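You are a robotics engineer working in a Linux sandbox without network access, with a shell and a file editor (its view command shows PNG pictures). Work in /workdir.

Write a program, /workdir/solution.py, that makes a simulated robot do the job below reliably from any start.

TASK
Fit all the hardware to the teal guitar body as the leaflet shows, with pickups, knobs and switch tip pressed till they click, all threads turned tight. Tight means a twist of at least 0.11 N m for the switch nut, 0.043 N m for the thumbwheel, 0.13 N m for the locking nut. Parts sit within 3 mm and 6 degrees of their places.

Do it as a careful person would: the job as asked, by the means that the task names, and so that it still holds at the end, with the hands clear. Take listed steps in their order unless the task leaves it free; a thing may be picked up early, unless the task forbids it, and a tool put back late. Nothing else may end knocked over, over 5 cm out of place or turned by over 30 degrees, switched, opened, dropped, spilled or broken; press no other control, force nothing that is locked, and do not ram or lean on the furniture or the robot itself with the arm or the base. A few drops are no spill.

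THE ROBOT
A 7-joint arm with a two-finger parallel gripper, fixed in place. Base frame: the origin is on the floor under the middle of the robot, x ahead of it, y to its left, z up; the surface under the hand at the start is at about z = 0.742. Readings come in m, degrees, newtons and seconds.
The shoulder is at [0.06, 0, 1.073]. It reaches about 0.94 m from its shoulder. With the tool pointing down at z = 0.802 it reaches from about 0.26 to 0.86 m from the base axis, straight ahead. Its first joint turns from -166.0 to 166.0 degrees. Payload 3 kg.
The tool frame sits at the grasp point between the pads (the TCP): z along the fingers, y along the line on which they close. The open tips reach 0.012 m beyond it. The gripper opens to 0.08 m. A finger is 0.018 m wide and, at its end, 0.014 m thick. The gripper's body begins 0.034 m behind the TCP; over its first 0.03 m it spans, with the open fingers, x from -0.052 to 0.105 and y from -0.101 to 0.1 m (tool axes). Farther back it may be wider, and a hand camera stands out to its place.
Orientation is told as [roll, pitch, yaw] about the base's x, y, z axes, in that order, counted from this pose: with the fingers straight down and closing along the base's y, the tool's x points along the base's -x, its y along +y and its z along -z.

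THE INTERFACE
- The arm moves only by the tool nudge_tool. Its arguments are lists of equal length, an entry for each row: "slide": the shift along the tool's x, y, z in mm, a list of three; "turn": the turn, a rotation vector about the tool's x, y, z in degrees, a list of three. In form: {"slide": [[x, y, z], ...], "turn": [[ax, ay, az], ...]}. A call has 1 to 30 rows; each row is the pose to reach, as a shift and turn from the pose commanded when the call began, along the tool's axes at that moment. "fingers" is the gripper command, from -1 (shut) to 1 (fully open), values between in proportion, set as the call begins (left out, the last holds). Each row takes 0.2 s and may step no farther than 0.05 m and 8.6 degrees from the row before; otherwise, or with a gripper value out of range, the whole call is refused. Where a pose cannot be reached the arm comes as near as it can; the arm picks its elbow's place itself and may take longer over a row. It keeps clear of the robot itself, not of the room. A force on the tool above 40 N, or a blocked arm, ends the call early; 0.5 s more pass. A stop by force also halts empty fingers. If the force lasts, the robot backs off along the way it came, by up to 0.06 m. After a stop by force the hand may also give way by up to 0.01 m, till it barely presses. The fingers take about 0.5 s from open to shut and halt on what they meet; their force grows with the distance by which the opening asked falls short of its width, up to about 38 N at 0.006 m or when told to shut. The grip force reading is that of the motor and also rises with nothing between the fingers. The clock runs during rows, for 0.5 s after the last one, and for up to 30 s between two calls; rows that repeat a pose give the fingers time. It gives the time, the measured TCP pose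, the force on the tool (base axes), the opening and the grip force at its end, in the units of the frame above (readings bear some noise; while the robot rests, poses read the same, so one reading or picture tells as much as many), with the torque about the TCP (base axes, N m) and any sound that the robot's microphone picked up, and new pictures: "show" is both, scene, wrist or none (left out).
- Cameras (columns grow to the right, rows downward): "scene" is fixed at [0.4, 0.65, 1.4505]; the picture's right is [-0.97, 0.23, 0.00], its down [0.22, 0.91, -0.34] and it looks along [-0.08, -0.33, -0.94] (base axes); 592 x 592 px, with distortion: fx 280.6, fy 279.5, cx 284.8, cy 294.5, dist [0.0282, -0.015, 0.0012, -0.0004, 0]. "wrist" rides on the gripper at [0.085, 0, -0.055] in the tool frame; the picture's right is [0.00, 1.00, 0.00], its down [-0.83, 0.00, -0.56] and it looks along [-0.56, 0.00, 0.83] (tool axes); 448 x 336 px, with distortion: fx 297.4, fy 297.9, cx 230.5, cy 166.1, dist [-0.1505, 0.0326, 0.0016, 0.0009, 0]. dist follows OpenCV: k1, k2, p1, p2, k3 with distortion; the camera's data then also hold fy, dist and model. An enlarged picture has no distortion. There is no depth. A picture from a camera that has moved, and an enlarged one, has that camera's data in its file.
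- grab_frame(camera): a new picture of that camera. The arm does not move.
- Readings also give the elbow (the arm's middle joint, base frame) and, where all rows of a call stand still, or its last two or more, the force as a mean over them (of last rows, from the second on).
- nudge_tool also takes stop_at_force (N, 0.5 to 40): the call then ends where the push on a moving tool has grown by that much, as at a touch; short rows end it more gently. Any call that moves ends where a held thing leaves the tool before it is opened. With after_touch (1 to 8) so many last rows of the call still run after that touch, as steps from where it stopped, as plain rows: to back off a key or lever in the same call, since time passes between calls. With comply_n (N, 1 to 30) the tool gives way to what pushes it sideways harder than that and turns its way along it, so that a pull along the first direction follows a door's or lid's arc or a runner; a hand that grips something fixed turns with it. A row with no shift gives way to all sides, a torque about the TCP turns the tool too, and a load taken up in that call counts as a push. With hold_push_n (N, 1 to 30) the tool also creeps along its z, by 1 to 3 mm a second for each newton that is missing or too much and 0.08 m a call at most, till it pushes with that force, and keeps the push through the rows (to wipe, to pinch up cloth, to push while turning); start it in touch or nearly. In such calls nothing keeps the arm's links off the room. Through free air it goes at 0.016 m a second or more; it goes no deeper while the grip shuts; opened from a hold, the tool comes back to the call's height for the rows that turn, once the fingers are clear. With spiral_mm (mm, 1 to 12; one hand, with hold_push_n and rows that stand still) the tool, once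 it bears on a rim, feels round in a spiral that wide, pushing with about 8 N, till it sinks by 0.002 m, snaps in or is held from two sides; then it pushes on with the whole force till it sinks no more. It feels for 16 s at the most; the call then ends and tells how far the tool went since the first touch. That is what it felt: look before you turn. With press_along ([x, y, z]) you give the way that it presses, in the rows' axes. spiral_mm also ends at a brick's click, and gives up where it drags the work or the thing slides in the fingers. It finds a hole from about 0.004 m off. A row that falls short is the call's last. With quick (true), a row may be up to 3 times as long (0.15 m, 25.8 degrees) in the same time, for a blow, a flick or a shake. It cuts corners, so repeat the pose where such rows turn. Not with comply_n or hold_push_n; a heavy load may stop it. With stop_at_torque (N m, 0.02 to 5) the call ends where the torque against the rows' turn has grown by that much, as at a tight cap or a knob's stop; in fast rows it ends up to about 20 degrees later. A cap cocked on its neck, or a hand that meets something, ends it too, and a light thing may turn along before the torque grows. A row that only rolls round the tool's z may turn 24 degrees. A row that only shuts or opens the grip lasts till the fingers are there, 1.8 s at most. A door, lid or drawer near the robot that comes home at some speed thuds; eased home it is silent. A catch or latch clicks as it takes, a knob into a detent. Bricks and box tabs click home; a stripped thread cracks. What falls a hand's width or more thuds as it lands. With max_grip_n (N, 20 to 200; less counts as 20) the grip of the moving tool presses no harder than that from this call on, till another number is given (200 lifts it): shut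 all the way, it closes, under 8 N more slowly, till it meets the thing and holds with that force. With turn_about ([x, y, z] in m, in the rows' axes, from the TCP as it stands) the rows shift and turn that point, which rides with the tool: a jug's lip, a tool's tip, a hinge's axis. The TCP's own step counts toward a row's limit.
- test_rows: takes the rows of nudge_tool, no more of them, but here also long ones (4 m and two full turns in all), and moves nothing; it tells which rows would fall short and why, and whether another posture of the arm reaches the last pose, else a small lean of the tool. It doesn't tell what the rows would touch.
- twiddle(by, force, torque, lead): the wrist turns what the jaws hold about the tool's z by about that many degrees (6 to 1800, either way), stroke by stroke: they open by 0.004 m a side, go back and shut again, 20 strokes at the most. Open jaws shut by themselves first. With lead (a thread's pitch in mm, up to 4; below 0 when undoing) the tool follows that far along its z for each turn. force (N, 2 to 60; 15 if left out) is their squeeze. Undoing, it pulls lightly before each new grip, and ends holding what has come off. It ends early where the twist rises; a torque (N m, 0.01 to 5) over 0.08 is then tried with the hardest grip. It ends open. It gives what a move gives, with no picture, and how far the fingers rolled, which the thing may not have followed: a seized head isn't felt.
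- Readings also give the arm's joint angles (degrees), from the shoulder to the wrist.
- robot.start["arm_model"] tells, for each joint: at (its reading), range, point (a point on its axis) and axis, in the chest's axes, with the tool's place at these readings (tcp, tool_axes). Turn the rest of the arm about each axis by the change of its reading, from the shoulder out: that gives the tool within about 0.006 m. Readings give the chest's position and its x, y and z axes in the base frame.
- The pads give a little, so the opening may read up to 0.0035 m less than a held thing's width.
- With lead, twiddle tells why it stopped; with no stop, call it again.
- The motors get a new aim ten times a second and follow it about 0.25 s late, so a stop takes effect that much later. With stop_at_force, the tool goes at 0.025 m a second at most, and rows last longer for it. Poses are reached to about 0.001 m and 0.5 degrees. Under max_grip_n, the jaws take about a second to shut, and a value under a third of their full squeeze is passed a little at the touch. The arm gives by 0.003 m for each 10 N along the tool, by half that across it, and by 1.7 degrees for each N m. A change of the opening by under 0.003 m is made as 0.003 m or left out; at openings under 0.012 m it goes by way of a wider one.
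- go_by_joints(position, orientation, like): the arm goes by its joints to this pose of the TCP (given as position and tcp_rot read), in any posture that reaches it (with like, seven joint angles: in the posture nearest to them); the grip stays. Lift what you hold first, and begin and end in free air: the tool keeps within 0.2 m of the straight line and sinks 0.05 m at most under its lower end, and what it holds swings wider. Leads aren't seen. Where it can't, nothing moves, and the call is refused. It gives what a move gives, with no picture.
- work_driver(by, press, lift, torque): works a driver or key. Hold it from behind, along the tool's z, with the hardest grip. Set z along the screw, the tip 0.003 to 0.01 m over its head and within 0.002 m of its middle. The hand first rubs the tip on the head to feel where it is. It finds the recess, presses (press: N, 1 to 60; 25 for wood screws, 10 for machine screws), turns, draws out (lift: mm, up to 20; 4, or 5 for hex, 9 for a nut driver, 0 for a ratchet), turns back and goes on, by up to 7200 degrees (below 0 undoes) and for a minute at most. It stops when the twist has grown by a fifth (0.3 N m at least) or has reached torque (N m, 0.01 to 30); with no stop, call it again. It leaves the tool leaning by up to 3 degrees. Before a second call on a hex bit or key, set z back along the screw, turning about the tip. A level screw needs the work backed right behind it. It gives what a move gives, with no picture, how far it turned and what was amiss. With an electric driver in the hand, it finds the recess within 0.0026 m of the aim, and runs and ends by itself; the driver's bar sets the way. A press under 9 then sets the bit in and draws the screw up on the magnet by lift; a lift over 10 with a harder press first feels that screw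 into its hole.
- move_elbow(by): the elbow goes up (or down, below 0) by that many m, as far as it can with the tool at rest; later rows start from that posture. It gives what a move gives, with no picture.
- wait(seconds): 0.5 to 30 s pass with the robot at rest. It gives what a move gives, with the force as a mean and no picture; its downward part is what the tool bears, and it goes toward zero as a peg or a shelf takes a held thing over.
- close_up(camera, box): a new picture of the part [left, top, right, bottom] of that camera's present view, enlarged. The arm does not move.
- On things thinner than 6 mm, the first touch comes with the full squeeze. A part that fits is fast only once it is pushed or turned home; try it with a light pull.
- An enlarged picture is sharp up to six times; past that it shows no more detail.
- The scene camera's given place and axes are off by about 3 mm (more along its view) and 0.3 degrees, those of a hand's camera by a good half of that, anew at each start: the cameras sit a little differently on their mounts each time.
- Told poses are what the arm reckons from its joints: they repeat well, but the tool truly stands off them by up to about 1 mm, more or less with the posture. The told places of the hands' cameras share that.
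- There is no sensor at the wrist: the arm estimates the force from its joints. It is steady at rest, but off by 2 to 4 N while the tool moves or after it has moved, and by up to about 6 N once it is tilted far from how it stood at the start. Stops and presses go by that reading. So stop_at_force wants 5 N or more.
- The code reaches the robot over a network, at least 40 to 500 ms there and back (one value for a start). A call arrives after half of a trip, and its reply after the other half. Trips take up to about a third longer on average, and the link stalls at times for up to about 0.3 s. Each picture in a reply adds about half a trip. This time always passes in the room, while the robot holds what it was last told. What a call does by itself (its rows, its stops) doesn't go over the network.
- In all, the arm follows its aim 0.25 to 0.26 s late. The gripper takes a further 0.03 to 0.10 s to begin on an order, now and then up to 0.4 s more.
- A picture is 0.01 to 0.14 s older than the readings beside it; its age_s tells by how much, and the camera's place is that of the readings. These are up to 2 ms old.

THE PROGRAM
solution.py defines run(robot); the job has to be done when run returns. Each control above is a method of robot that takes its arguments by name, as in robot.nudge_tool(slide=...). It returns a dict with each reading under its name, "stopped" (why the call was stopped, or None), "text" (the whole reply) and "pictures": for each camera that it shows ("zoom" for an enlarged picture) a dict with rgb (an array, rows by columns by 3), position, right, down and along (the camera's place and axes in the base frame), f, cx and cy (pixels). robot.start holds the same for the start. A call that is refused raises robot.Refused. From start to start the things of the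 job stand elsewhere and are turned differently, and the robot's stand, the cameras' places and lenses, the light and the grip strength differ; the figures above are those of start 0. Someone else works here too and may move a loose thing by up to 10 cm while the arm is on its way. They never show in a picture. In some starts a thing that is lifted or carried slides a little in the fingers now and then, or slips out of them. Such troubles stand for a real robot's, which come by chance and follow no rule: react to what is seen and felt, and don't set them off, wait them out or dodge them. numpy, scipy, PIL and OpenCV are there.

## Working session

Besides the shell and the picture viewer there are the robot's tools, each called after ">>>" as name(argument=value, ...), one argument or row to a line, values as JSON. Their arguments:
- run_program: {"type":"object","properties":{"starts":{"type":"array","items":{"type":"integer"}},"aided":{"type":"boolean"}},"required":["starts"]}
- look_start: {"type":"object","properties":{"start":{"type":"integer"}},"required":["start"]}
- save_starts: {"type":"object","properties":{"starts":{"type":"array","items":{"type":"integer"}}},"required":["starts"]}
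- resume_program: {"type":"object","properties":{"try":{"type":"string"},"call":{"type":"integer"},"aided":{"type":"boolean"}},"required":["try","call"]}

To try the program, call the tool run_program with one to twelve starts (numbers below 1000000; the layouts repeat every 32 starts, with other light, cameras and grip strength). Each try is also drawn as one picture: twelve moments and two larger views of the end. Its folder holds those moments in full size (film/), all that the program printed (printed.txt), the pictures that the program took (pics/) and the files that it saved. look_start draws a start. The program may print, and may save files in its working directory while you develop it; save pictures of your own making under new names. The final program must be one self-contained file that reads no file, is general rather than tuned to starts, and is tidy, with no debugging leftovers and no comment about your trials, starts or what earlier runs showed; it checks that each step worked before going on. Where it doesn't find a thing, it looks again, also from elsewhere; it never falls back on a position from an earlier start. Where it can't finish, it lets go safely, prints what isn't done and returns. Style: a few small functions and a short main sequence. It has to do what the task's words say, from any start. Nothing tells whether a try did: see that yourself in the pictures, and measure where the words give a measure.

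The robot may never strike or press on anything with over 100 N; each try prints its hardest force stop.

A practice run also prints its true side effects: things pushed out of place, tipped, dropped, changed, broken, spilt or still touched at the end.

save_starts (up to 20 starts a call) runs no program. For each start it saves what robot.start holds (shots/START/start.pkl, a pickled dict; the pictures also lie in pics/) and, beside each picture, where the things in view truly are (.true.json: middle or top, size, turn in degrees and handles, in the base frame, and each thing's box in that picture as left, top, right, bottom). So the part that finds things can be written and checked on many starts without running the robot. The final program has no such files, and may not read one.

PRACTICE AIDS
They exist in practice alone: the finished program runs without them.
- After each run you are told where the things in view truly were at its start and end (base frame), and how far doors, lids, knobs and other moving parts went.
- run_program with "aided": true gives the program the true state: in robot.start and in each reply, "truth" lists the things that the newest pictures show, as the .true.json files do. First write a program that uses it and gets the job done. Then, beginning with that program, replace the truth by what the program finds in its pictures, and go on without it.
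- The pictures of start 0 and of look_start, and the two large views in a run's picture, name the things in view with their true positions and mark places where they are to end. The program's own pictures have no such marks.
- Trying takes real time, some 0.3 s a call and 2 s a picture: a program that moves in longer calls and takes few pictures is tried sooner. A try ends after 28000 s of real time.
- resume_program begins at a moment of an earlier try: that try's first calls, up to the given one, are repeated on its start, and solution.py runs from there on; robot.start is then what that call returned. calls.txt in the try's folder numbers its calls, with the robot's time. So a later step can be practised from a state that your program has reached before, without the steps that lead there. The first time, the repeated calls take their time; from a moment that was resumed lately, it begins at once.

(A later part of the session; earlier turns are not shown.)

View /workdir/v/a.png

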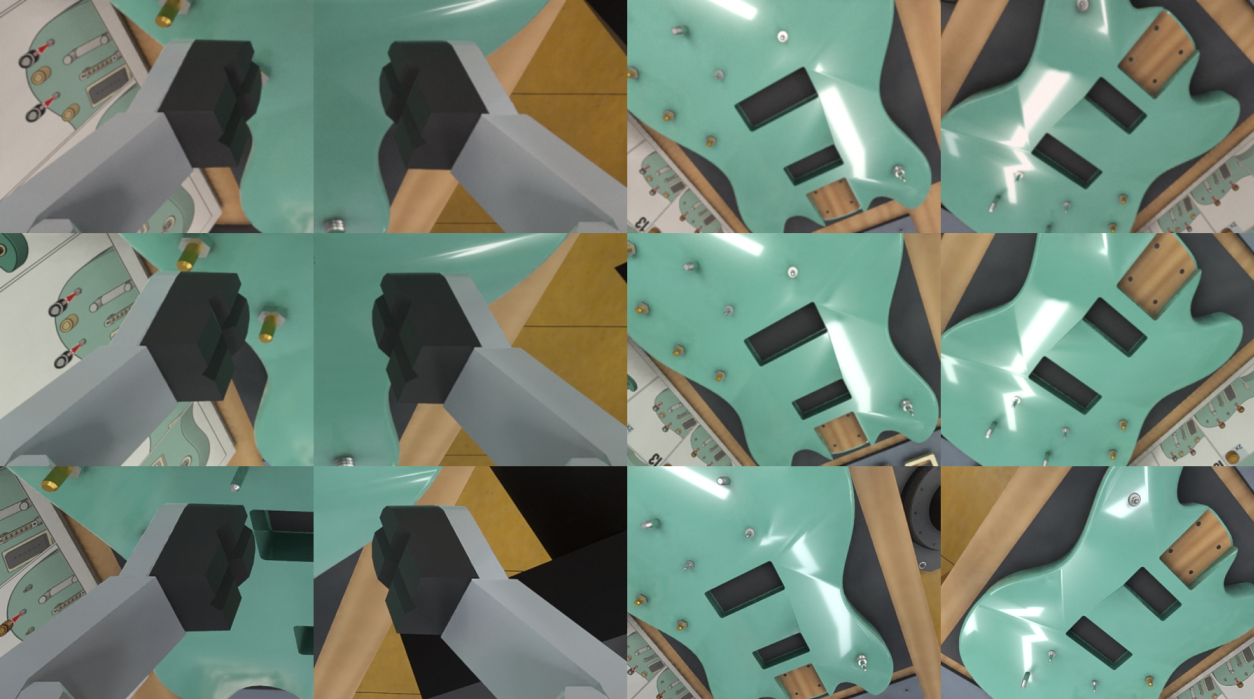

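```bash
cd /workdir; ls; ls dev; cat dev/g_geo.py dev/g_view.py dev/g_shape.py
```

```text
dev
pics
runs
shots
solution.py
start0
v
base.py
bodies.pkl
g_arm.py
g_arm0.py
g_body.py
g_fit.py
g_geo.py
g_parts.py
g_shape.py
g_view.py
gather1.py
gather2.py
gather3.py
lib.py
m1.py
m2.py
m3.py
m4.py
m5.py
m6.py
m7.py
mk.sh
model_tool.py
mont.py
mounts.pkl
om.py
t1.py
t2.py
t3.py
t4.py
t5.py
truth.py
x1.py
x2.py
x3.py
x4.py
x5.py
x_dog.py
x_lib.py
import functools

import cv2
import numpy as np
from scipy import ndimage
from scipy.spatial.transform import Rotation

X, Y, Z = np.eye(3)
DOWN = np.diag([-1.0, 1.0, -1.0])


def unit(v):
    v = np.asarray(v, float)
    return v / np.maximum(np.linalg.norm(v, axis=-1, keepdims=True), 1e-9)


def turn(vector):
    """Rotation matrix of a rotation vector in degrees."""
    return Rotation.from_rotvec(vector, degrees=True).as_matrix()


def turn_vector(matrix):
    return Rotation.from_matrix(matrix).as_rotvec(degrees=True)


def swing(a, b):
    """Rotation vector of the shortest turn from direction a to direction b."""
    axis = np.cross(a, b)
    return unit(axis) * np.degrees(np.arctan2(np.linalg.norm(axis), np.dot(a, b)))


def angle(a, b):
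    return np.degrees(np.arccos(np.clip(np.dot(unit(a), unit(b)), -1, 1)))


def heading(v):
    return np.degrees(np.arctan2(v[1], v[0]))


def pose(position=(0, 0, 0), rotation=np.eye(3)):
    out = np.eye(4)
    out[:3, :3], out[:3, 3] = rotation, position
    return out


def inverse(frame):
    return pose(-frame[:3, :3].T @ frame[:3, 3], frame[:3, :3].T)


def apply(frame, points):
    return np.asarray(points, float) @ frame[:3, :3].T + frame[:3, 3]


def shifted(frame, by):
    return pose(frame[:3, 3] + by, frame[:3, :3])


def wrapped(degrees):
    return (degrees + 180) % 360 - 180


def near(a, b, millimetres, degrees):
    step = inverse(a) @ b
    return np.linalg.norm(step[:3, 3]) < millimetres and np.linalg.norm(turn_vector(step[:3, :3])) < degrees


def grid(*axes):
    return np.stack(np.meshgrid(*axes, indexing="ij"), -1).reshape(-1, len(axes))


class View:
    """An undistorted picture, the pose of its camera and the things (shape, pose) that block its sight."""

    def __init__(self, picture, frame, blockers=()):
        self.rgb, self.frame, self.blockers = picture["rgb"], frame, list(blockers)
        self.f, self.centre = picture["f"], np.array([picture["cx"], picture["cy"]])
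        self.size = np.array(self.rgb.shape[1::-1])

    @property
    def eye(self):
        return self.frame[:3, 3]

    def project(self, points):
        local = (points - self.eye) @ self.frame[:3, :3]
        depth = np.maximum(local[..., 2], 1.0)
        return self.centre + self.f * local[..., :2] / depth[..., None], depth

    def shows(self, pixels, border=3):
        return ((pixels >= border) & (pixels <= self.size - 1 - border)).all(-1)

    def sees(self, points):
        clear = self.shows(self.project(points)[0])
        for shape, frame in self.blockers:
            clear &= ~shape.hides(apply(inverse(frame), points), apply(inverse(frame), self.eye))
        return clear


@functools.lru_cache(maxsize=8)
def slopes(view, blur):
    """Gradients of the log colours, scaled so that a step reads as its height."""
    smooth = cv2.GaussianBlur(np.log(view.rgb.astype(np.float32) + 25), (0, 0), blur) * (blur * 2.5 / 8)
    return cv2.Sobel(smooth, -1, 1, 0), cv2.Sobel(smooth, -1, 0, 1)


def lookup(image, pixels):
    """Bilinear samples of an image at an array of pixel positions."""
    flat = pixels.reshape(-1, 2).astype(np.float32)
    padded = np.resize(flat, (len(flat) // 1024 + 1, 1024, 2))
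    values = cv2.remap(image, padded, None, cv2.INTER_LINEAR, borderMode=cv2.BORDER_REPLICATE)
    return values.reshape((-1,) + image.shape[2:])[:len(flat)].reshape(pixels.shape[:-1] + image.shape[2:])


def contour(core, radius, step):
    """Points and outward normals round a rectangle (half sizes: core) whose corners are rounded."""
    arcs = max(2, int(np.ceil(radius * np.pi / 2 / step)))
    spots, normals = [], []
    for quarter, corner in enumerate(np.array([(1, 1), (-1, 1), (-1, -1), (1, -1)]) * core):
        for a in (quarter + (np.arange(arcs) + 0.5) / arcs) * np.pi / 2:
            spots.append(corner)
            normals.append((np.cos(a), np.sin(a)))
        normal = np.round([np.cos((quarter + 1) * np.pi / 2), np.sin((quarter + 1) * np.pi / 2)])
        side = np.array([-normal[1], normal[0]]) * 2 * core
        count = int(np.ceil(np.abs(side).sum() / step))
        for share in (np.arange(count) + 0.5) / max(count, 1):
            spots.append(corner + side * share)
            normals.append(normal)
    return np.pad(spots, ((0, 0), (0, 1))), np.pad(normals, ((0, 0), (0, 1)))


class Shape:
    """Convex blocks with marks on them. An edge point has a place, a direction and two face normals."""

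    def __init__(self, step):
        self.step, self.blocks, self.solid = step, [], False
        self.edges, self.smooth = np.zeros((0, 4, 3)), np.zeros(0, bool)

    def add(self, frame, places, along, first, second, smooth=False):
        rows = np.stack(np.broadcast_arrays(places, along, first, second), 1) @ frame[:3, :3].T
        rows[:, 0] += frame[:3, 3]
        self.edges = np.r_[self.edges, rows]
        self.smooth = np.r_[self.smooth, np.full(len(rows), smooth)]
        return self

    def block(self, profile, core=(0, 0), frame=np.eye(4)):
        """A body whose section is a rounded rectangle; profile lists (corner radius, height) upwards."""
        profile, core = np.array(profile, float), np.array(core, float)
        faces = np.r_[[(0, -1)], unit(np.diff(profile, axis=0)[:, ::-1] * (1, -1)), [(0, 1)]]
        for (radius, height), below, above in zip(profile, faces, faces[1:]):
            spots, out = contour(core, radius, self.step)
            self.add(frame, spots + out * radius + Z * height, np.cross(Z, out),
                     out * below[0] + Z * below[1], out * above[0] + Z * above[1])
        widest = profile[:, 0].max()
        low, high = profile[profile[:, 0] == widest, 1][[0, -1]]
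        for a in (np.arange(48) + 0.5) * 7.5:
            count = int((high - low) / self.step + 0.5)
            out, before, after = (turn(Z * (a + d)) @ X for d in (0, -3.75, 3.75))
            heights = low + (high - low) * (np.arange(count) + 0.5) / max(count, 1)
            self.add(frame, np.sign(out) * np.r_[core, 0] + out * widest + heights[:, None] * Z, Z, before, after, True)
        self.blocks.append((inverse(frame), core, widest, profile[0, 1], profile[-1, 1]))
        self.solid = True
        return self

    def mark(self, radius, at, facing=Z, core=(0, 0)):
        """An outline on a flat face: a hole's rim, a cap, a screw."""
        spots, out = contour(np.array(core, float), radius, self.step)
        lean = turn(swing(Z, facing)) if facing[2] > -1 else DOWN
        return self.add(pose(at, lean), spots + out * radius, np.cross(Z, out), Z, Z)

    def line(self, start, end, first, second, smooth=False):
        start, end = np.array(start, float), np.array(end, float)
        count = int(np.ceil(np.linalg.norm(end - start) / self.step))
        places = start + (end - start) * (np.arange(count)[:, None] + 0.5) / count
        return self.add(np.eye(4), places, unit(end - start), first, second, smooth)

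    def box(self, frame, margin):
        """Corners of the box round the shape."""
        places = self.edges[:, 0]
        return apply(frame, grid(*zip(places.min(0) - margin, places.max(0) + margin)))

    def distance(self, points):
        """Signed distance of points from the blocks."""
        nearest = np.full(points.shape[:-1], np.inf)
        for back, core, radius, low, high in self.blocks:
            local = apply(back, points)
            beyond = np.abs(local[..., :2]) - core
            side = np.linalg.norm(np.maximum(beyond, 0), axis=-1) + np.minimum(beyond.max(-1), 0) - radius
            end = np.abs(local[..., 2] - (low + high) / 2) - (high - low) / 2
            gap = np.hypot(np.maximum(side, 0), np.maximum(end, 0)) + np.minimum(np.maximum(side, end), 0)
            nearest = np.minimum(nearest, gap)
        return nearest

    def hides(self, points, eye):
        """Which points lie behind the blocks, seen from the eye."""
        rays, gone, hidden = unit(eye - points), np.ones(len(points)), np.zeros(len(points), bool)
        for _ in range(10):
            gap = self.distance(points + rays * gone[:, None])
            hidden |= gap < -0.35
            gone += np.minimum(np.abs(gap), 500) + 0.8
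        return hidden

    def facing(self, eyes):
        """Which edge points show from each of these eyes, if nothing is in the way."""
        first, second = (eyes @ self.edges[:, k].T > (self.edges[:, k] * self.edges[:, 0]).sum(1) for k in (2, 3))
        return np.where(self.smooth, first ^ second, first | second)


def rod(diameter, low, high, top=0.0, bottom=0.0):
    """Profile of a cylinder with chamfers."""
    radius = diameter / 2
    corners = [(radius - bottom, low), (radius, low + bottom), (radius, high - top), (radius - top, high)]
    return list(dict.fromkeys(corners))
```

```bash
cd /workdir; cat dev/g_parts.py dev/g_fit.py dev/g_arm.py
```

```text
def cylinder(diameter, height, mark=0.0, bore=0.0):
    shape = Shape(max(0.5, diameter / 36)).block(rod(diameter, -height / 2, height / 2, 0.6, 0.6))
    if mark:
        shape.mark(mark / 2, Z * height / 2)
    return shape.mark(bore / 2, -Z * height / 2, -Z) if bore else shape


def slab(width, length, radius, low, high):
    return Shape(1.2).block([(radius, low), (radius, high)], (width / 2 - radius, length / 2 - radius))


def pickup(width, length, pitch):
    shape = slab(width, length, 5, -13, 13)
    for k in range(6):
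        shape.mark(2.1, (0, (k - 2.5) * pitch, 13.3))
    return shape


def ring(width, length, inner_width, inner_length):
    return slab(width, length, 3, -2.5, 2.5).mark(4, Z * 2.5, core=(inner_width / 2 - 4, inner_length / 2 - 4))


def bridge():
    shape = slab(13, 88, 5, -6.5, 2.5)
    for end in (-1, 1):
        shape.mark(2.4, (0, 37 * end, 2.5)).mark(2.4, (0, 37 * end, -6.5), -Z)
    for y in (np.arange(6) - 2.5) * 10.4:
        shape.line((0, y - 4.4, 6.5), (0, y + 4.4, 6.5), unit((1, 0, 1)), unit((-1, 0, 1)))
        for side in (-1, 1):
            slope = unit((side, 0, 1))
            shape.line((3.9 * side, y - 4.4, 2.5), (3.9 * side, y + 4.4, 2.5), Z, slope)
            for end in (-1, 1):
                shape.line((3.9 * side, y + 4.4 * end, 2.5), (0, y + 4.4 * end, 6.5), Y * end, slope)
    return shape


def tailpiece():
    shape = slab(18, 102, 7.8, -7.5, 0.5)
    arch = [np.array((8.5 * np.cos(a), 0, 0.5 + 7 * np.sin(a))) for a in np.linspace(0, np.pi, 13)]
    faces = [unit(np.cross(b - a, Y)) * -1 for a, b in zip(arch, arch[1:])]
    for end in (-1, 1):
        shape.mark(4.1, (0, 41 * end, 0.5)).mark(4.1, (0, 41 * end, -7.5), -Z)
        shape.line(arch[0] + Y * 28.6 * end, arch[-1] + Y * 28.6 * end, Y * end, Y * end)
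        for a, b, face in zip(arch, arch[1:], faces):
            shape.line(a + Y * 28.6 * end, b + Y * 28.6 * end, Y * end, face)
    for spot, before, after in zip(arch[1:], faces, faces[1:]):
        shape.line(spot - Y * 28.6, spot + Y * 28.6, before, after, True)
    shape.blocks.append((inverse(pose((0, 0, 0.5), turn(X * 90))), np.array([1.5, 0]), 6.6, -28.6, 28.6))
    return shape


def pegs(*rods):
    shape = Shape(0.5)
    for profile in rods:
        shape.block(profile)
    return shape


@functools.lru_cache(maxsize=8)
def fingers(width):
    shape = Shape(0.5)
    for side in (-1, 1):
        lines = [((8.83, 1, 9.8), (8.83, 13, 9.8)), ((8.83, 1, -5.4), (8.83, 7, -5.4)),
                 ((-8.6, 1, -5.5), (-8.6, 7, -5.5)), ((9.05, 9.35, -4.5), (9.05, 9.35, 8)),
                 ((8.95, 14.28, -4.5), (8.95, 14.28, 8)), ((-8.55, 0, -5), (-8.55, 0, -1))]
        for ends in (np.array(lines) + Y * width / 2) * (1, side, 1):
            shape.line(*ends, X, -Z)
        for reach, half, low, high in ((7, 7, -5.5, 10.5), (17, 8, -15, -5.5), (20, 8, -37, -15)):
            shape.blocks.append((pose(-Y * side * (width / 2 + reach)), np.array([8.2, half - 0.6]), 1.0, low, high))
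    return shape


POST = pegs(rod(3.88, 2, 18.6, 1), rod(9.05, 0, 2))
STUD = pegs(rod(5.96, 18.2, 28.2, 1), rod(7, 0, 18.2))
POT = pegs(rod(5.95, 2.6, 13.8, 1))
LEVER = pegs(rod(3.82, 16, 24.3, 1), rod(6, 7.9, 16), rod(10, 6.6, 7.9), rod(11.5, 0, 6.6))
SHAPES = {
    "thumbwheel": cylinder(19, 6, 4.5, 4.5), "spacer": cylinder(15, 10, 7.9, 7.9), "tailpiece": tailpiece(),
    "locking nut": cylinder(18, 14, 0, 6.5), "bridge": bridge(),
    "bridge pickup": pickup(35, 85, 10.45), "neck pickup": pickup(30, 68, 9.85),
    "large ring": ring(49, 101, 36.1, 86.1), "small ring": ring(44, 84, 31.1, 69.1),
    "washer": Shape(0.9).block(rod(33, -0.8, 0.8, 0.5)).mark(6.2, Z * 0.8), "switch nut": cylinder(19, 7, 12.7, 12.7),
    "switch tip": cylinder(10.4, 17, 0, 4.4), "volume knob": cylinder(25, 14.5, 14.9, 6.5),
    "tone knob": cylinder(25, 14.5, 14.9, 6.5)}


def visible(shape, frame, view):
    eye = apply(inverse(frame), view.eye)
    edges = shape.edges[shape.facing(eye[None])[0]]
    edges = edges[~shape.hides(edges[:, 0], eye)] if shape.solid else edges
    return edges[view.sees(apply(frame, edges[:, 0]))]


def match(edges, frame, view, reach):
    """For each edge point: its place, the way across it, how far off the picture's edge is, and how clear."""
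    points = apply(frame, edges[:, 0])
    across = unit(np.cross(points - view.eye, edges[:, 1] @ frame[:3, :3].T))
    pixels = view.project(points)[0]
    normal = view.project(points + across)[0] - pixels
    scale, normal = np.linalg.norm(normal, axis=1), unit(normal)[:, None]
    spread = max(reach * scale.mean(), 0.8)
    steps = np.arange(-int(2.5 * spread) - 2, int(2.5 * spread) + 3)
    gx, gy = (lookup(g, pixels[:, None] + normal * steps[:, None]) for g in slopes(view, 1.0 if spread < 6 else 2.0))
    with_edge = np.linalg.norm(gx * normal[..., :1] + gy * normal[..., 1:], axis=-1)
    against = np.linalg.norm(gx * normal[..., 1:] - gy * normal[..., :1], axis=-1)[:, 1:-1]
    left, middle, right = with_edge[:, :-2], with_edge[:, 1:-1], with_edge[:, 2:]
    peak = (middle > left) & (middle >= right)
    offsets = steps[1:-1] + 0.5 * peak * (left - right) / np.minimum(left - 2 * middle + right, -1e-9)
    strength = np.maximum(middle - 1.5 * against - 0.03, 0)
    weights = peak * strength / (strength + 0.1) * np.exp(-offsets ** 2 / 2 / spread ** 2)
    best = np.arange(len(points)), weights.argmax(1)
    return points, across, offsets[best] / scale, weights[best]


def refine(shape, frame, views, reaches, give, prior=None):
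    """Fit a pose to the pictures' edges; give is how far it may leave the prior (mm and degrees, six numbers).

    Returns the pose and the share of the shape's edges that the pictures bear out."""
    prior = frame if prior is None else prior
    stiffness = np.r_[1 / np.square(give), np.full(3 * len(views), 1 / 0.25 ** 2)]
    drifts, support = np.zeros((len(views), 3)), []
    for stage, reach in enumerate(reaches):
        if stage % 3 == 0:
            shown = [visible(shape, frame, view) for view in views]
        state = np.r_[frame[:3, 3] - prior[:3, 3], turn_vector(frame[:3, :3] @ prior[:3, :3].T), drifts.ravel()]
        matrix, pull, support = np.diag(stiffness), -stiffness * state, []
        for k, (view, edges) in enumerate(zip(views, shown)):
            if len(edges) < 8:
                continue
            points, across, offsets, weights = match(edges, shifted(frame, drifts[k]), view, reach)
            rows = np.zeros((len(points), len(state)))
            rows[:, :3] = rows[:, 6 + 3 * k:9 + 3 * k] = across
            rows[:, 3:6] = np.radians(np.cross(points - frame[:3, 3], across))
            weighted = rows.T * weights * min(1, 60 / len(points)) / (0.5 * reach) ** 2
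            matrix, pull = matrix + weighted @ rows, pull + weighted @ offsets
            support.extend(weights)
        step = np.linalg.solve(matrix, pull)
        frame = pose(frame[:3, 3] + step[:3], turn(step[3:6]) @ frame[:3, :3])
        drifts += step[6:].reshape(-1, 3)
    return frame, float(np.mean(support)) if support else 0.0


def slide(shape, frame, views, spans, step):
    """The shift within these spans that lays the shape on the most edges."""
    shifts = grid(*(np.arange(-int(s / step), int(s / step) + 1) * step for s in spans))
    total = np.zeros(len(shifts))
    for view in views:
        edges = visible(shape, frame, view)
        edges = edges[::len(edges) // 100 + 1]
        if len(edges) < 8:
            continue
        points = apply(frame, edges[:, 0])
        pixels, depth = view.project(points)
        along = unit(view.project(points + edges[:, 1] @ frame[:3, :3].T)[0] - pixels)
        spots = view.project(points + shifts[:, None])[0]
        gx, gy = (lookup(g, spots) for g in slopes(view, round(max(1.0, 0.55 * step * view.f / depth.mean()), 1)))
        strength = np.linalg.norm(gx * along[:, 1:] - gy * along[:, :1], axis=-1)
        strength = np.maximum(strength - np.linalg.norm(gx * along[:, :1] + gy * along[:, 1:], axis=-1), 0)
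        total += (strength / (strength + 0.15)).mean(1)
    return shifted(frame, shifts[total.argmax()])


FINE = (0.7, 0.5, 0.4, 0.3, 0.25, 0.2, 0.15, 0.12)


SHOULDER = np.array([60.0, 0.0, 1073.0])
LENS = pose((85, 0, -55), np.array([[0, 1, 0], [-0.8273, 0, -0.5618], [-0.5618, 0, 0.8273]]).T)


def upright(yaw):
    return turn(Z * yaw) @ DOWN


def posture(tool, wrist=-45.0):
    """Position, lean and yaw of a tool pose, the yaw unwrapped for a last joint near this angle."""
    lean = swing(-Z, tool[:3, 2])
    yaw, azimuth = heading(-(turn(-lean) @ tool[:3, 0])), heading(tool[:3, 3] - SHOULDER)
    return np.r_[tool[:3, 3], lean, azimuth - wrist + wrapped(yaw - azimuth + wrist)]


class Arm:
    """The robot's controls in base-frame poses and millimetres."""

    def __init__(self, robot):
        self.robot, self.mount, self.heard = robot, LENS, []
        self.optics = robot.start["pictures"]["wrist"]
        self.note(robot.start)

    def note(self, reply):
        rotation = Rotation.from_euler("xyz", reply["tcp_rot"], degrees=True).as_matrix() @ DOWN
        self.tool = pose(np.array(reply["position"]) * 1000, rotation)
        self.width, self.joints = reply["grip_width"] * 1000, reply["joint angles"]
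        self.stopped = reply["stopped"]
        if reply.get("heard"):
            self.heard.append(reply["heard"])
        return reply

    @property
    def yaw(self):
        return posture(self.tool, self.joints[6])[6]

    def rows(self, path, opening=None, **options):
        if opening is not None:
            options["fingers"] = float(np.clip(opening / 40 - 1, -1, 1))
        steps = [inverse(self.tool) @ step for step in path]
        self.note(self.robot.nudge_tool(slide=[step[:3, 3].tolist() for step in steps],
                                        turn=[turn_vector(step[:3, :3]).tolist() for step in steps], **options))

    def move(self, *goals, pace=45.0, rest=1, **options):
        """Go through these poses; tells whether the last was reached."""
        path, start = [], posture(self.tool, self.joints[6])
        for end in map(posture, goals):
            span = end - start
            lean = np.linalg.norm(span[3:6])
            count = int(max(np.linalg.norm(span[:3]) / pace, (lean + abs(span[6])) / 8)) + 1
            path += [pose(q[:3], turn(q[3:6]) @ upright(q[6])) for q in np.linspace(start, end, count + 1)[1:]]
            start = end
        path += path[-1:] * rest
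        for first in range(0, len(path), 28):
            rows = path[first:first + 28]
            if not near(self.tool, rows[0], 49, 8.5):
                rows = [path[first - 1]] + rows
            self.rows(rows, **options)
            if self.stopped or not near(self.tool, rows[-1], 25, 6):
                return False
        return near(self.tool, goals[-1], 4, 3)

    def grip(self, opening, **options):
        self.rows([self.tool], opening, **options)

    def pixels(self, points):
        """Where points lie in the plain wrist picture."""
        local = apply(inverse(self.tool @ self.mount), points)
        ray = np.clip(local[:, :2] / np.maximum(local[:, 2:], 1), -1, 1)
        square, lens = np.minimum((ray ** 2).sum(1, keepdims=True), 1.5), self.optics
        return (lens["cx"], lens["cy"]) + lens["f"] * ray * np.polyval([lens["dist"][1], lens["dist"][0], 1], square)

    def shoot(self, points):
        """An enlarged picture that takes in these points."""
        spots, size = self.pixels(points), np.array(self.optics["rgb"].shape[1::-1])
        low = np.clip(spots.min(0), 0, size - 40)
        box = np.r_[low, np.clip(spots.max(0), low + 40, size)]
        picture = self.robot.close_up(camera="wrist", box=box.tolist())["pictures"]["zoom"]
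        axes = np.c_[picture["right"], picture["down"], picture["along"]]
        tool = pose(self.tool[:3, 3], Rotation.from_matrix(axes @ LENS[:3, :3].T).as_matrix())
        return View(picture, tool @ self.mount, [(fingers(round(self.width)), tool)])

    def shoot_hand(self, points):
        """The same for points in the tool's frame, and told in that frame."""
        view = self.shoot(apply(self.tool, points))
        view.frame, view.blockers = self.mount, [(fingers(round(self.width)), np.eye(4))]
        return view


def gaze(eye, target):
    """A nearly upright tool pose whose camera looks from the eye at the target."""
    azimuth, ray = heading(eye - SHOULDER), unit(target - eye)
    rotation = upright(azimuth + np.clip(wrapped(heading(ray) - azimuth - 45), -140, 140) + 45)
    rotation = turn(swing(rotation @ turn(-Y * 28) @ Z, ray)) @ rotation
    return pose(eye - rotation @ LENS[:3, 3], rotation)
```

```bash
cd /workdir; cat dev/g_body.py dev/x_dog.py dev/x5.py dev/truth.py dev/mk.sh
```

```text
TABLE, BODY_TOP = 740.0, 784.0
OUTLINE = np.array([
    (183, 102), (166, 123), (150, 135), (125, 144), (104, 147), (62, 140), (0, 109), (-29, 100), (-50, 102),
    (-103, 121), (-124, 122), (-142, 117), (-156, 107), (-159, 96), (-154, 87), (-132, 69), (-130, 55), (-139, 43),
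    (-165, 27), (-169, -30), (-155, -44), (-152, -54), (-162, -67), (-191, -84), (-192, -99), (-174, -117),
    (-149, -124), (-125, -124), (-62, -102), (-33, -100), (-9, -108), (31, -135), (59, -144), (103, -145),
    (143, -133), (162, -117), (176, -96), (195, -28), (199, 7), (197, 53)], float)
CAVITIES = Shape(2).mark(3, (-74.7, 0, 0), core=(12.5, 31.5)).mark(3, (15.3, 0, 0), core=(15, 40))


def teal_patch(picture):
    """How well, where and at what heading the body's outline covers teal in a plain picture."""
    axis = np.arange(-1000, 1000, 5.0)
    rays = grid(axis, axis, [BODY_TOP - 6]).reshape(len(axis), -1, 3) - np.array(picture["position"]) * 1000
    depth = np.maximum(rays @ picture["along"], 1)[..., None]
    rays = rays @ np.c_[picture["right"], picture["down"]] / depth
    square = (rays ** 2).sum(-1, keepdims=True)
    bend = np.polyval([picture["dist"][1], picture["dist"][0], 1], np.minimum(square, 2.2))
    pixels = np.clip((picture["cx"], picture["cy"]) + picture["f"] * rays * bend, -9, 9999)
    inside = ((pixels > 0) & (pixels < picture["rgb"].shape[1::-1])).all(-1)
    hue, saturation, value = cv2.split(cv2.cvtColor(lookup(picture["rgb"], pixels), cv2.COLOR_RGB2HSV))
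    teal = (inside & (hue > 50) & (hue < 93) & (saturation > 45) & (value > 50)).T.astype(np.float32)
    fits = []
    for yaw in range(0, 360, 3):
        corners = np.int32((OUTLINE @ turn(Z * yaw)[:2, :2].T / 5 + 50) * 16)
        body = cv2.fillPoly(np.zeros((101, 101), np.float32), [corners], 1, shift=4)
        rim = cv2.dilate(body, np.ones((9, 9))) - body
        _, score, _, spot = cv2.minMaxLoc(cv2.filter2D(teal, -1, body / body.sum() - 0.7 * rim / rim.sum()))
        fits.append((score, *axis[list(spot)], yaw))
    score, x, y, yaw = max(fits)
    return score, pose((x, y, BODY_TOP), turn(Z * yaw))


def calibrate(arm):
    """Find how the hand camera sits on its mount from a sight of the finger pads."""
    arm.mount, shape = LENS, fingers(round(arm.width, 1))
    views = [arm.shoot_hand(Y * side * (arm.width / 2 + 7) + grid(*[(-14, 14)] * 3)) for side in (-1, 1)]
    for view in views:
        view.blockers = []
    seen = slide(shape, np.eye(4), views, (7, 7, 7), 1.0)
    seen, support = refine(shape, seen, views, (1, 0.8) + FINE, (3, 3, 3, 0.02, 0.02, 0.02), np.eye(4))
    arm.mount = inverse(seen) @ LENS
    return support > 0.55


def measure_body(arm, body):
    """Fix the body's pose by its two pickup cavities."""
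    views = []
    for eye in ((80, -60, 290), (-130, -80, 290)):
        arm.move(gaze(apply(body, eye), apply(body, (-30, 0, 0))), rest=2)
        views.append(arm.shoot(CAVITIES.box(body, (50, 50, 0))))
    fits = []
    for twist in (-6, -3, 0, 3, 6):
        guess = slide(CAVITIES, body @ pose(rotation=turn(Z * twist)), views, (72, 72, 0), 3.0)
        fits.append(refine(CAVITIES, guess, views, (3, 2, 1.5, 1, 0.7, 0.5, 0.4), (20, 20, 1, 0.02, 0.02, 9)))
    return max(fits, key=lambda fit: fit[1])


def photograph(arm, body, centre, half):
    """Pictures of a patch of the bench from four sides, a list for each side."""
    target = apply(body, (*centre, -30))
    outward = unit((target - SHOULDER) * (1, 1, 0))
    distance = (target - SHOULDER) @ outward
    middle = target + outward * (np.clip(distance, 480, 690) - distance) + Z * 365
    groups = []
    for out, across in ((-30, 170), (-190, 0), (-30, -170), (70, 0)):
        eye = apply(inverse(body), middle + outward * out + np.cross(Z, outward) * across)
        arm.move(gaze(apply(body, np.minimum(eye, (np.inf, 190, np.inf))), target), rest=2, opening=80)
        quarters = [grid((-15 * i, half[0] * i), (-15 * j, half[1] * j), (-44, -20)) for i in (-1, 1) for j in (-1, 1)]
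        groups.append([arm.shoot(apply(body, quarter + (*centre, 0))) for quarter in quarters])
    return groups


import pickle, time, os, signal
np.set_printoptions(precision=2, suppress=True, linewidth=200)
class Dog:
    def __init__(s,r,limit,calls):
        s.r,s.n,s.t,s.limit,s.calls,s.start,s.Refused=r,0,time.time(),limit,calls,r.start,r.Refused; signal.alarm(limit+300)
    def __getattr__(s,k):
        s.n+=1
        if s.n>s.calls or time.time()-s.t>s.limit: raise SystemExit('watchdog')
        return getattr(s.r,k)
def pack(v): return dict(png=cv2.imencode('.png',v.rgb)[1],f=v.f,c=v.centre,frame=v.frame,tool=v.blockers[0][1] if v.blockers else None)
NSHOT=[0]
def show(name, sh, T, v):
    I=v.rgb[...,::-1].copy()
    for p in v.project(apply(T,visible(sh,T,v)[::2,0]))[0]: cv2.circle(I,(int(p[0]*8+.5),int(p[1]*8+.5)),7,(0,0,255),-1,cv2.LINE_AA,3)
    NSHOT[0]+=1; cv2.imwrite(f'o{NSHOT[0]:03d}_{name}.jpg',I[::-1,::-1])
def run(robot):
    n=int(os.getcwd().split('start')[-1]); robot=Dog(robot,600,300); a=Arm(robot); S=SHAPES
    sc,body=teal_patch(robot.start['pictures']['scene']); yaw=heading(body[:3,0])
    a.move(pose(apply(body,(120,0,250)),upright(yaw+180)),pose(apply(body,(120,0,90)),upright(yaw+180)),rest=2); ok=calibrate(a)
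    body,s2=measure_body(a,body); print(round(sc,2),ok,round(s2,2),body[:3,3],round(heading(body[:3,0]),1))
    if n!=32:
        D=dict(body=body,patches=[])
        for c in ((310,-70),(310,185),(-330,185),(-300,-70)):
            G=photograph(a,body,c,(185,150)); D['patches'].append((c,[[pack(v) for v in g] for g in G]))
        pickle.dump(D,open('data.pkl','wb')); print(a.joints); return
    def look(name,sh,T,yaws,h=70,give=(5,5,5,.1,.1,.1),span=3):
        vs=[]; a.move(pose((*a.tool[:2,3],900),a.tool[:3,:3]),pose((*T[:2,3],900),upright(yaws[0])))
        for y in yaws: a.move(pose(T[:3,3]+Z*h+turn(Z*y)@X*10,upright(y)),rest=2); vs.append(a.shoot(sh.box(T,6)))
        T=slide(sh,T,vs,(span,span,2),.7); T,sc=refine(sh,T,vs,FINE,give); show(name,sh,T,vs[-1]); print(name,T[:3,3],round(sc,2)); return T
    def hand(sh,G):
        v=a.shoot_hand(sh.box(G,4)); T=slide(sh,G,[v],(3,0,3),.5); T,sc=refine(sh,T,[v],FINE,(2,.3,2,2,6,2),G); show('hand',sh,T,v); print(' hand',T[:3,3],turn_vector(T[:3,:3]@G[:3,:3].T),round(sc,2),round(a.width,1)); return T
    def pick(sh,T,g,w):
        a.move(shifted(g,Z*30),opening=w+12); a.move(shifted(g,Z*8),pace=10); a.move(g,pace=4,stop_at_force=8); print(' short',a.tool[:3,3]-g[:3,3])
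        G=inverse(a.tool)@T; G[1,3]=0; a.grip(0,max_grip_n=200); a.move(shifted(a.tool,Z*110),pace=20); return hand(sh,G)
    def put(G,P,h,yaw):
        R=upright(yaw); R=turn(swing(R@G[:3,2],Z))@R; g=pose(P[:3,3]+Z*h-R@G[:3,3],R)
        a.move(pose((*g[:2,3],880),R),shifted(g,Z*15)); a.move(shifted(g,Z*6),pace=5); a.move(shifted(g,Z*2),pace=5)
        def tell(t): print(' ',t,round((a.tool@G)[2,3]-P[2,3],2),a.heard,(a.stopped or '')[:40])
        tell('above'); a.move(shifted(g,-Z*16),pace=2,stop_at_force=5); tell('touch')
        for f in (12,22,30): r=a.note(robot.nudge_tool(slide=[[0,0,0]]*10,turn=[[0,0,0]]*10,hold_push_n=f)); tell(f'push{f} {r["ft_force"]}')
        a.move(shifted(a.tool,Z*14),pace=1,stop_at_force=6); tell('pull')
    P=look('pot',POT,body@pose((154.8,85.8,0)),(-25,65)); sh=S['volume knob']; T=look('knob',sh,pose((511.4,149.5,754.6)),(70,0)); G=pick(sh,T,pose(T[:3,3]+Z*10,upright(0)),25); put(G,P,21,0); hand(sh,G); a.grip(34)
    sh=S['switch tip']; T=look('tip',sh,pose((15,645.8,744.8),turn(swing(Z,turn(Z*134.4)@X))),(200,134),90,(5,5,5,5,5,10)); ax=T[:3,2]
    R=upright(heading(ax))@turn(Y*25); G=pick(sh,T,pose(T[:3,3]-R[:,2]*9+ax*2,R),10.4)
    Q=body@pose((70,-100,0)); R=upright(45)@turn(Y*-48); print('axis',R@G[:3,2]); g=pose(Q[:3,3]+Z*9.5-R@G[:3,3],R)
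    a.move(shifted(g,Z*80)); a.move(shifted(g,Z*8),pace=10); a.move(shifted(g,-Z*3),pace=2,stop_at_force=6); print(' set',a.tool[:3,3]-g[:3,3],a.joints); a.grip(22); a.move(shifted(a.tool,Z*35),pace=10)
    P=look('lever',LEVER,body@pose((-128.8,-88,0)),(160,90)); T=look('tip',sh,shifted(Q,Z*8.5),(160,90),60,span=8); G=pick(sh,T,pose(T[:3,3]+Z*11,upright(90)),10.4); put(G,P,32.8,90); hand(sh,G); a.grip(22); a.move(shifted(a.tool,Z*35))
import json,glob,pickle,numpy as np
def truth(s):
    out=[]
    for f in glob.glob(f'/workdir/shots/{s%32}/pics/*.true.json'):
        for t in json.load(open(f))['things']:
            if not any(t['name']==o['name'] and np.allclose(t['centre'],o['centre'],atol=.002) for o in out): out.append(t)
    return out
#!/bin/sh
cd /workdir/dev; cat g_geo.py g_view.py g_shape.py g_parts.py g_fit.py g_arm.py g_body.py x_dog.py "$@" > ../solution.py
```

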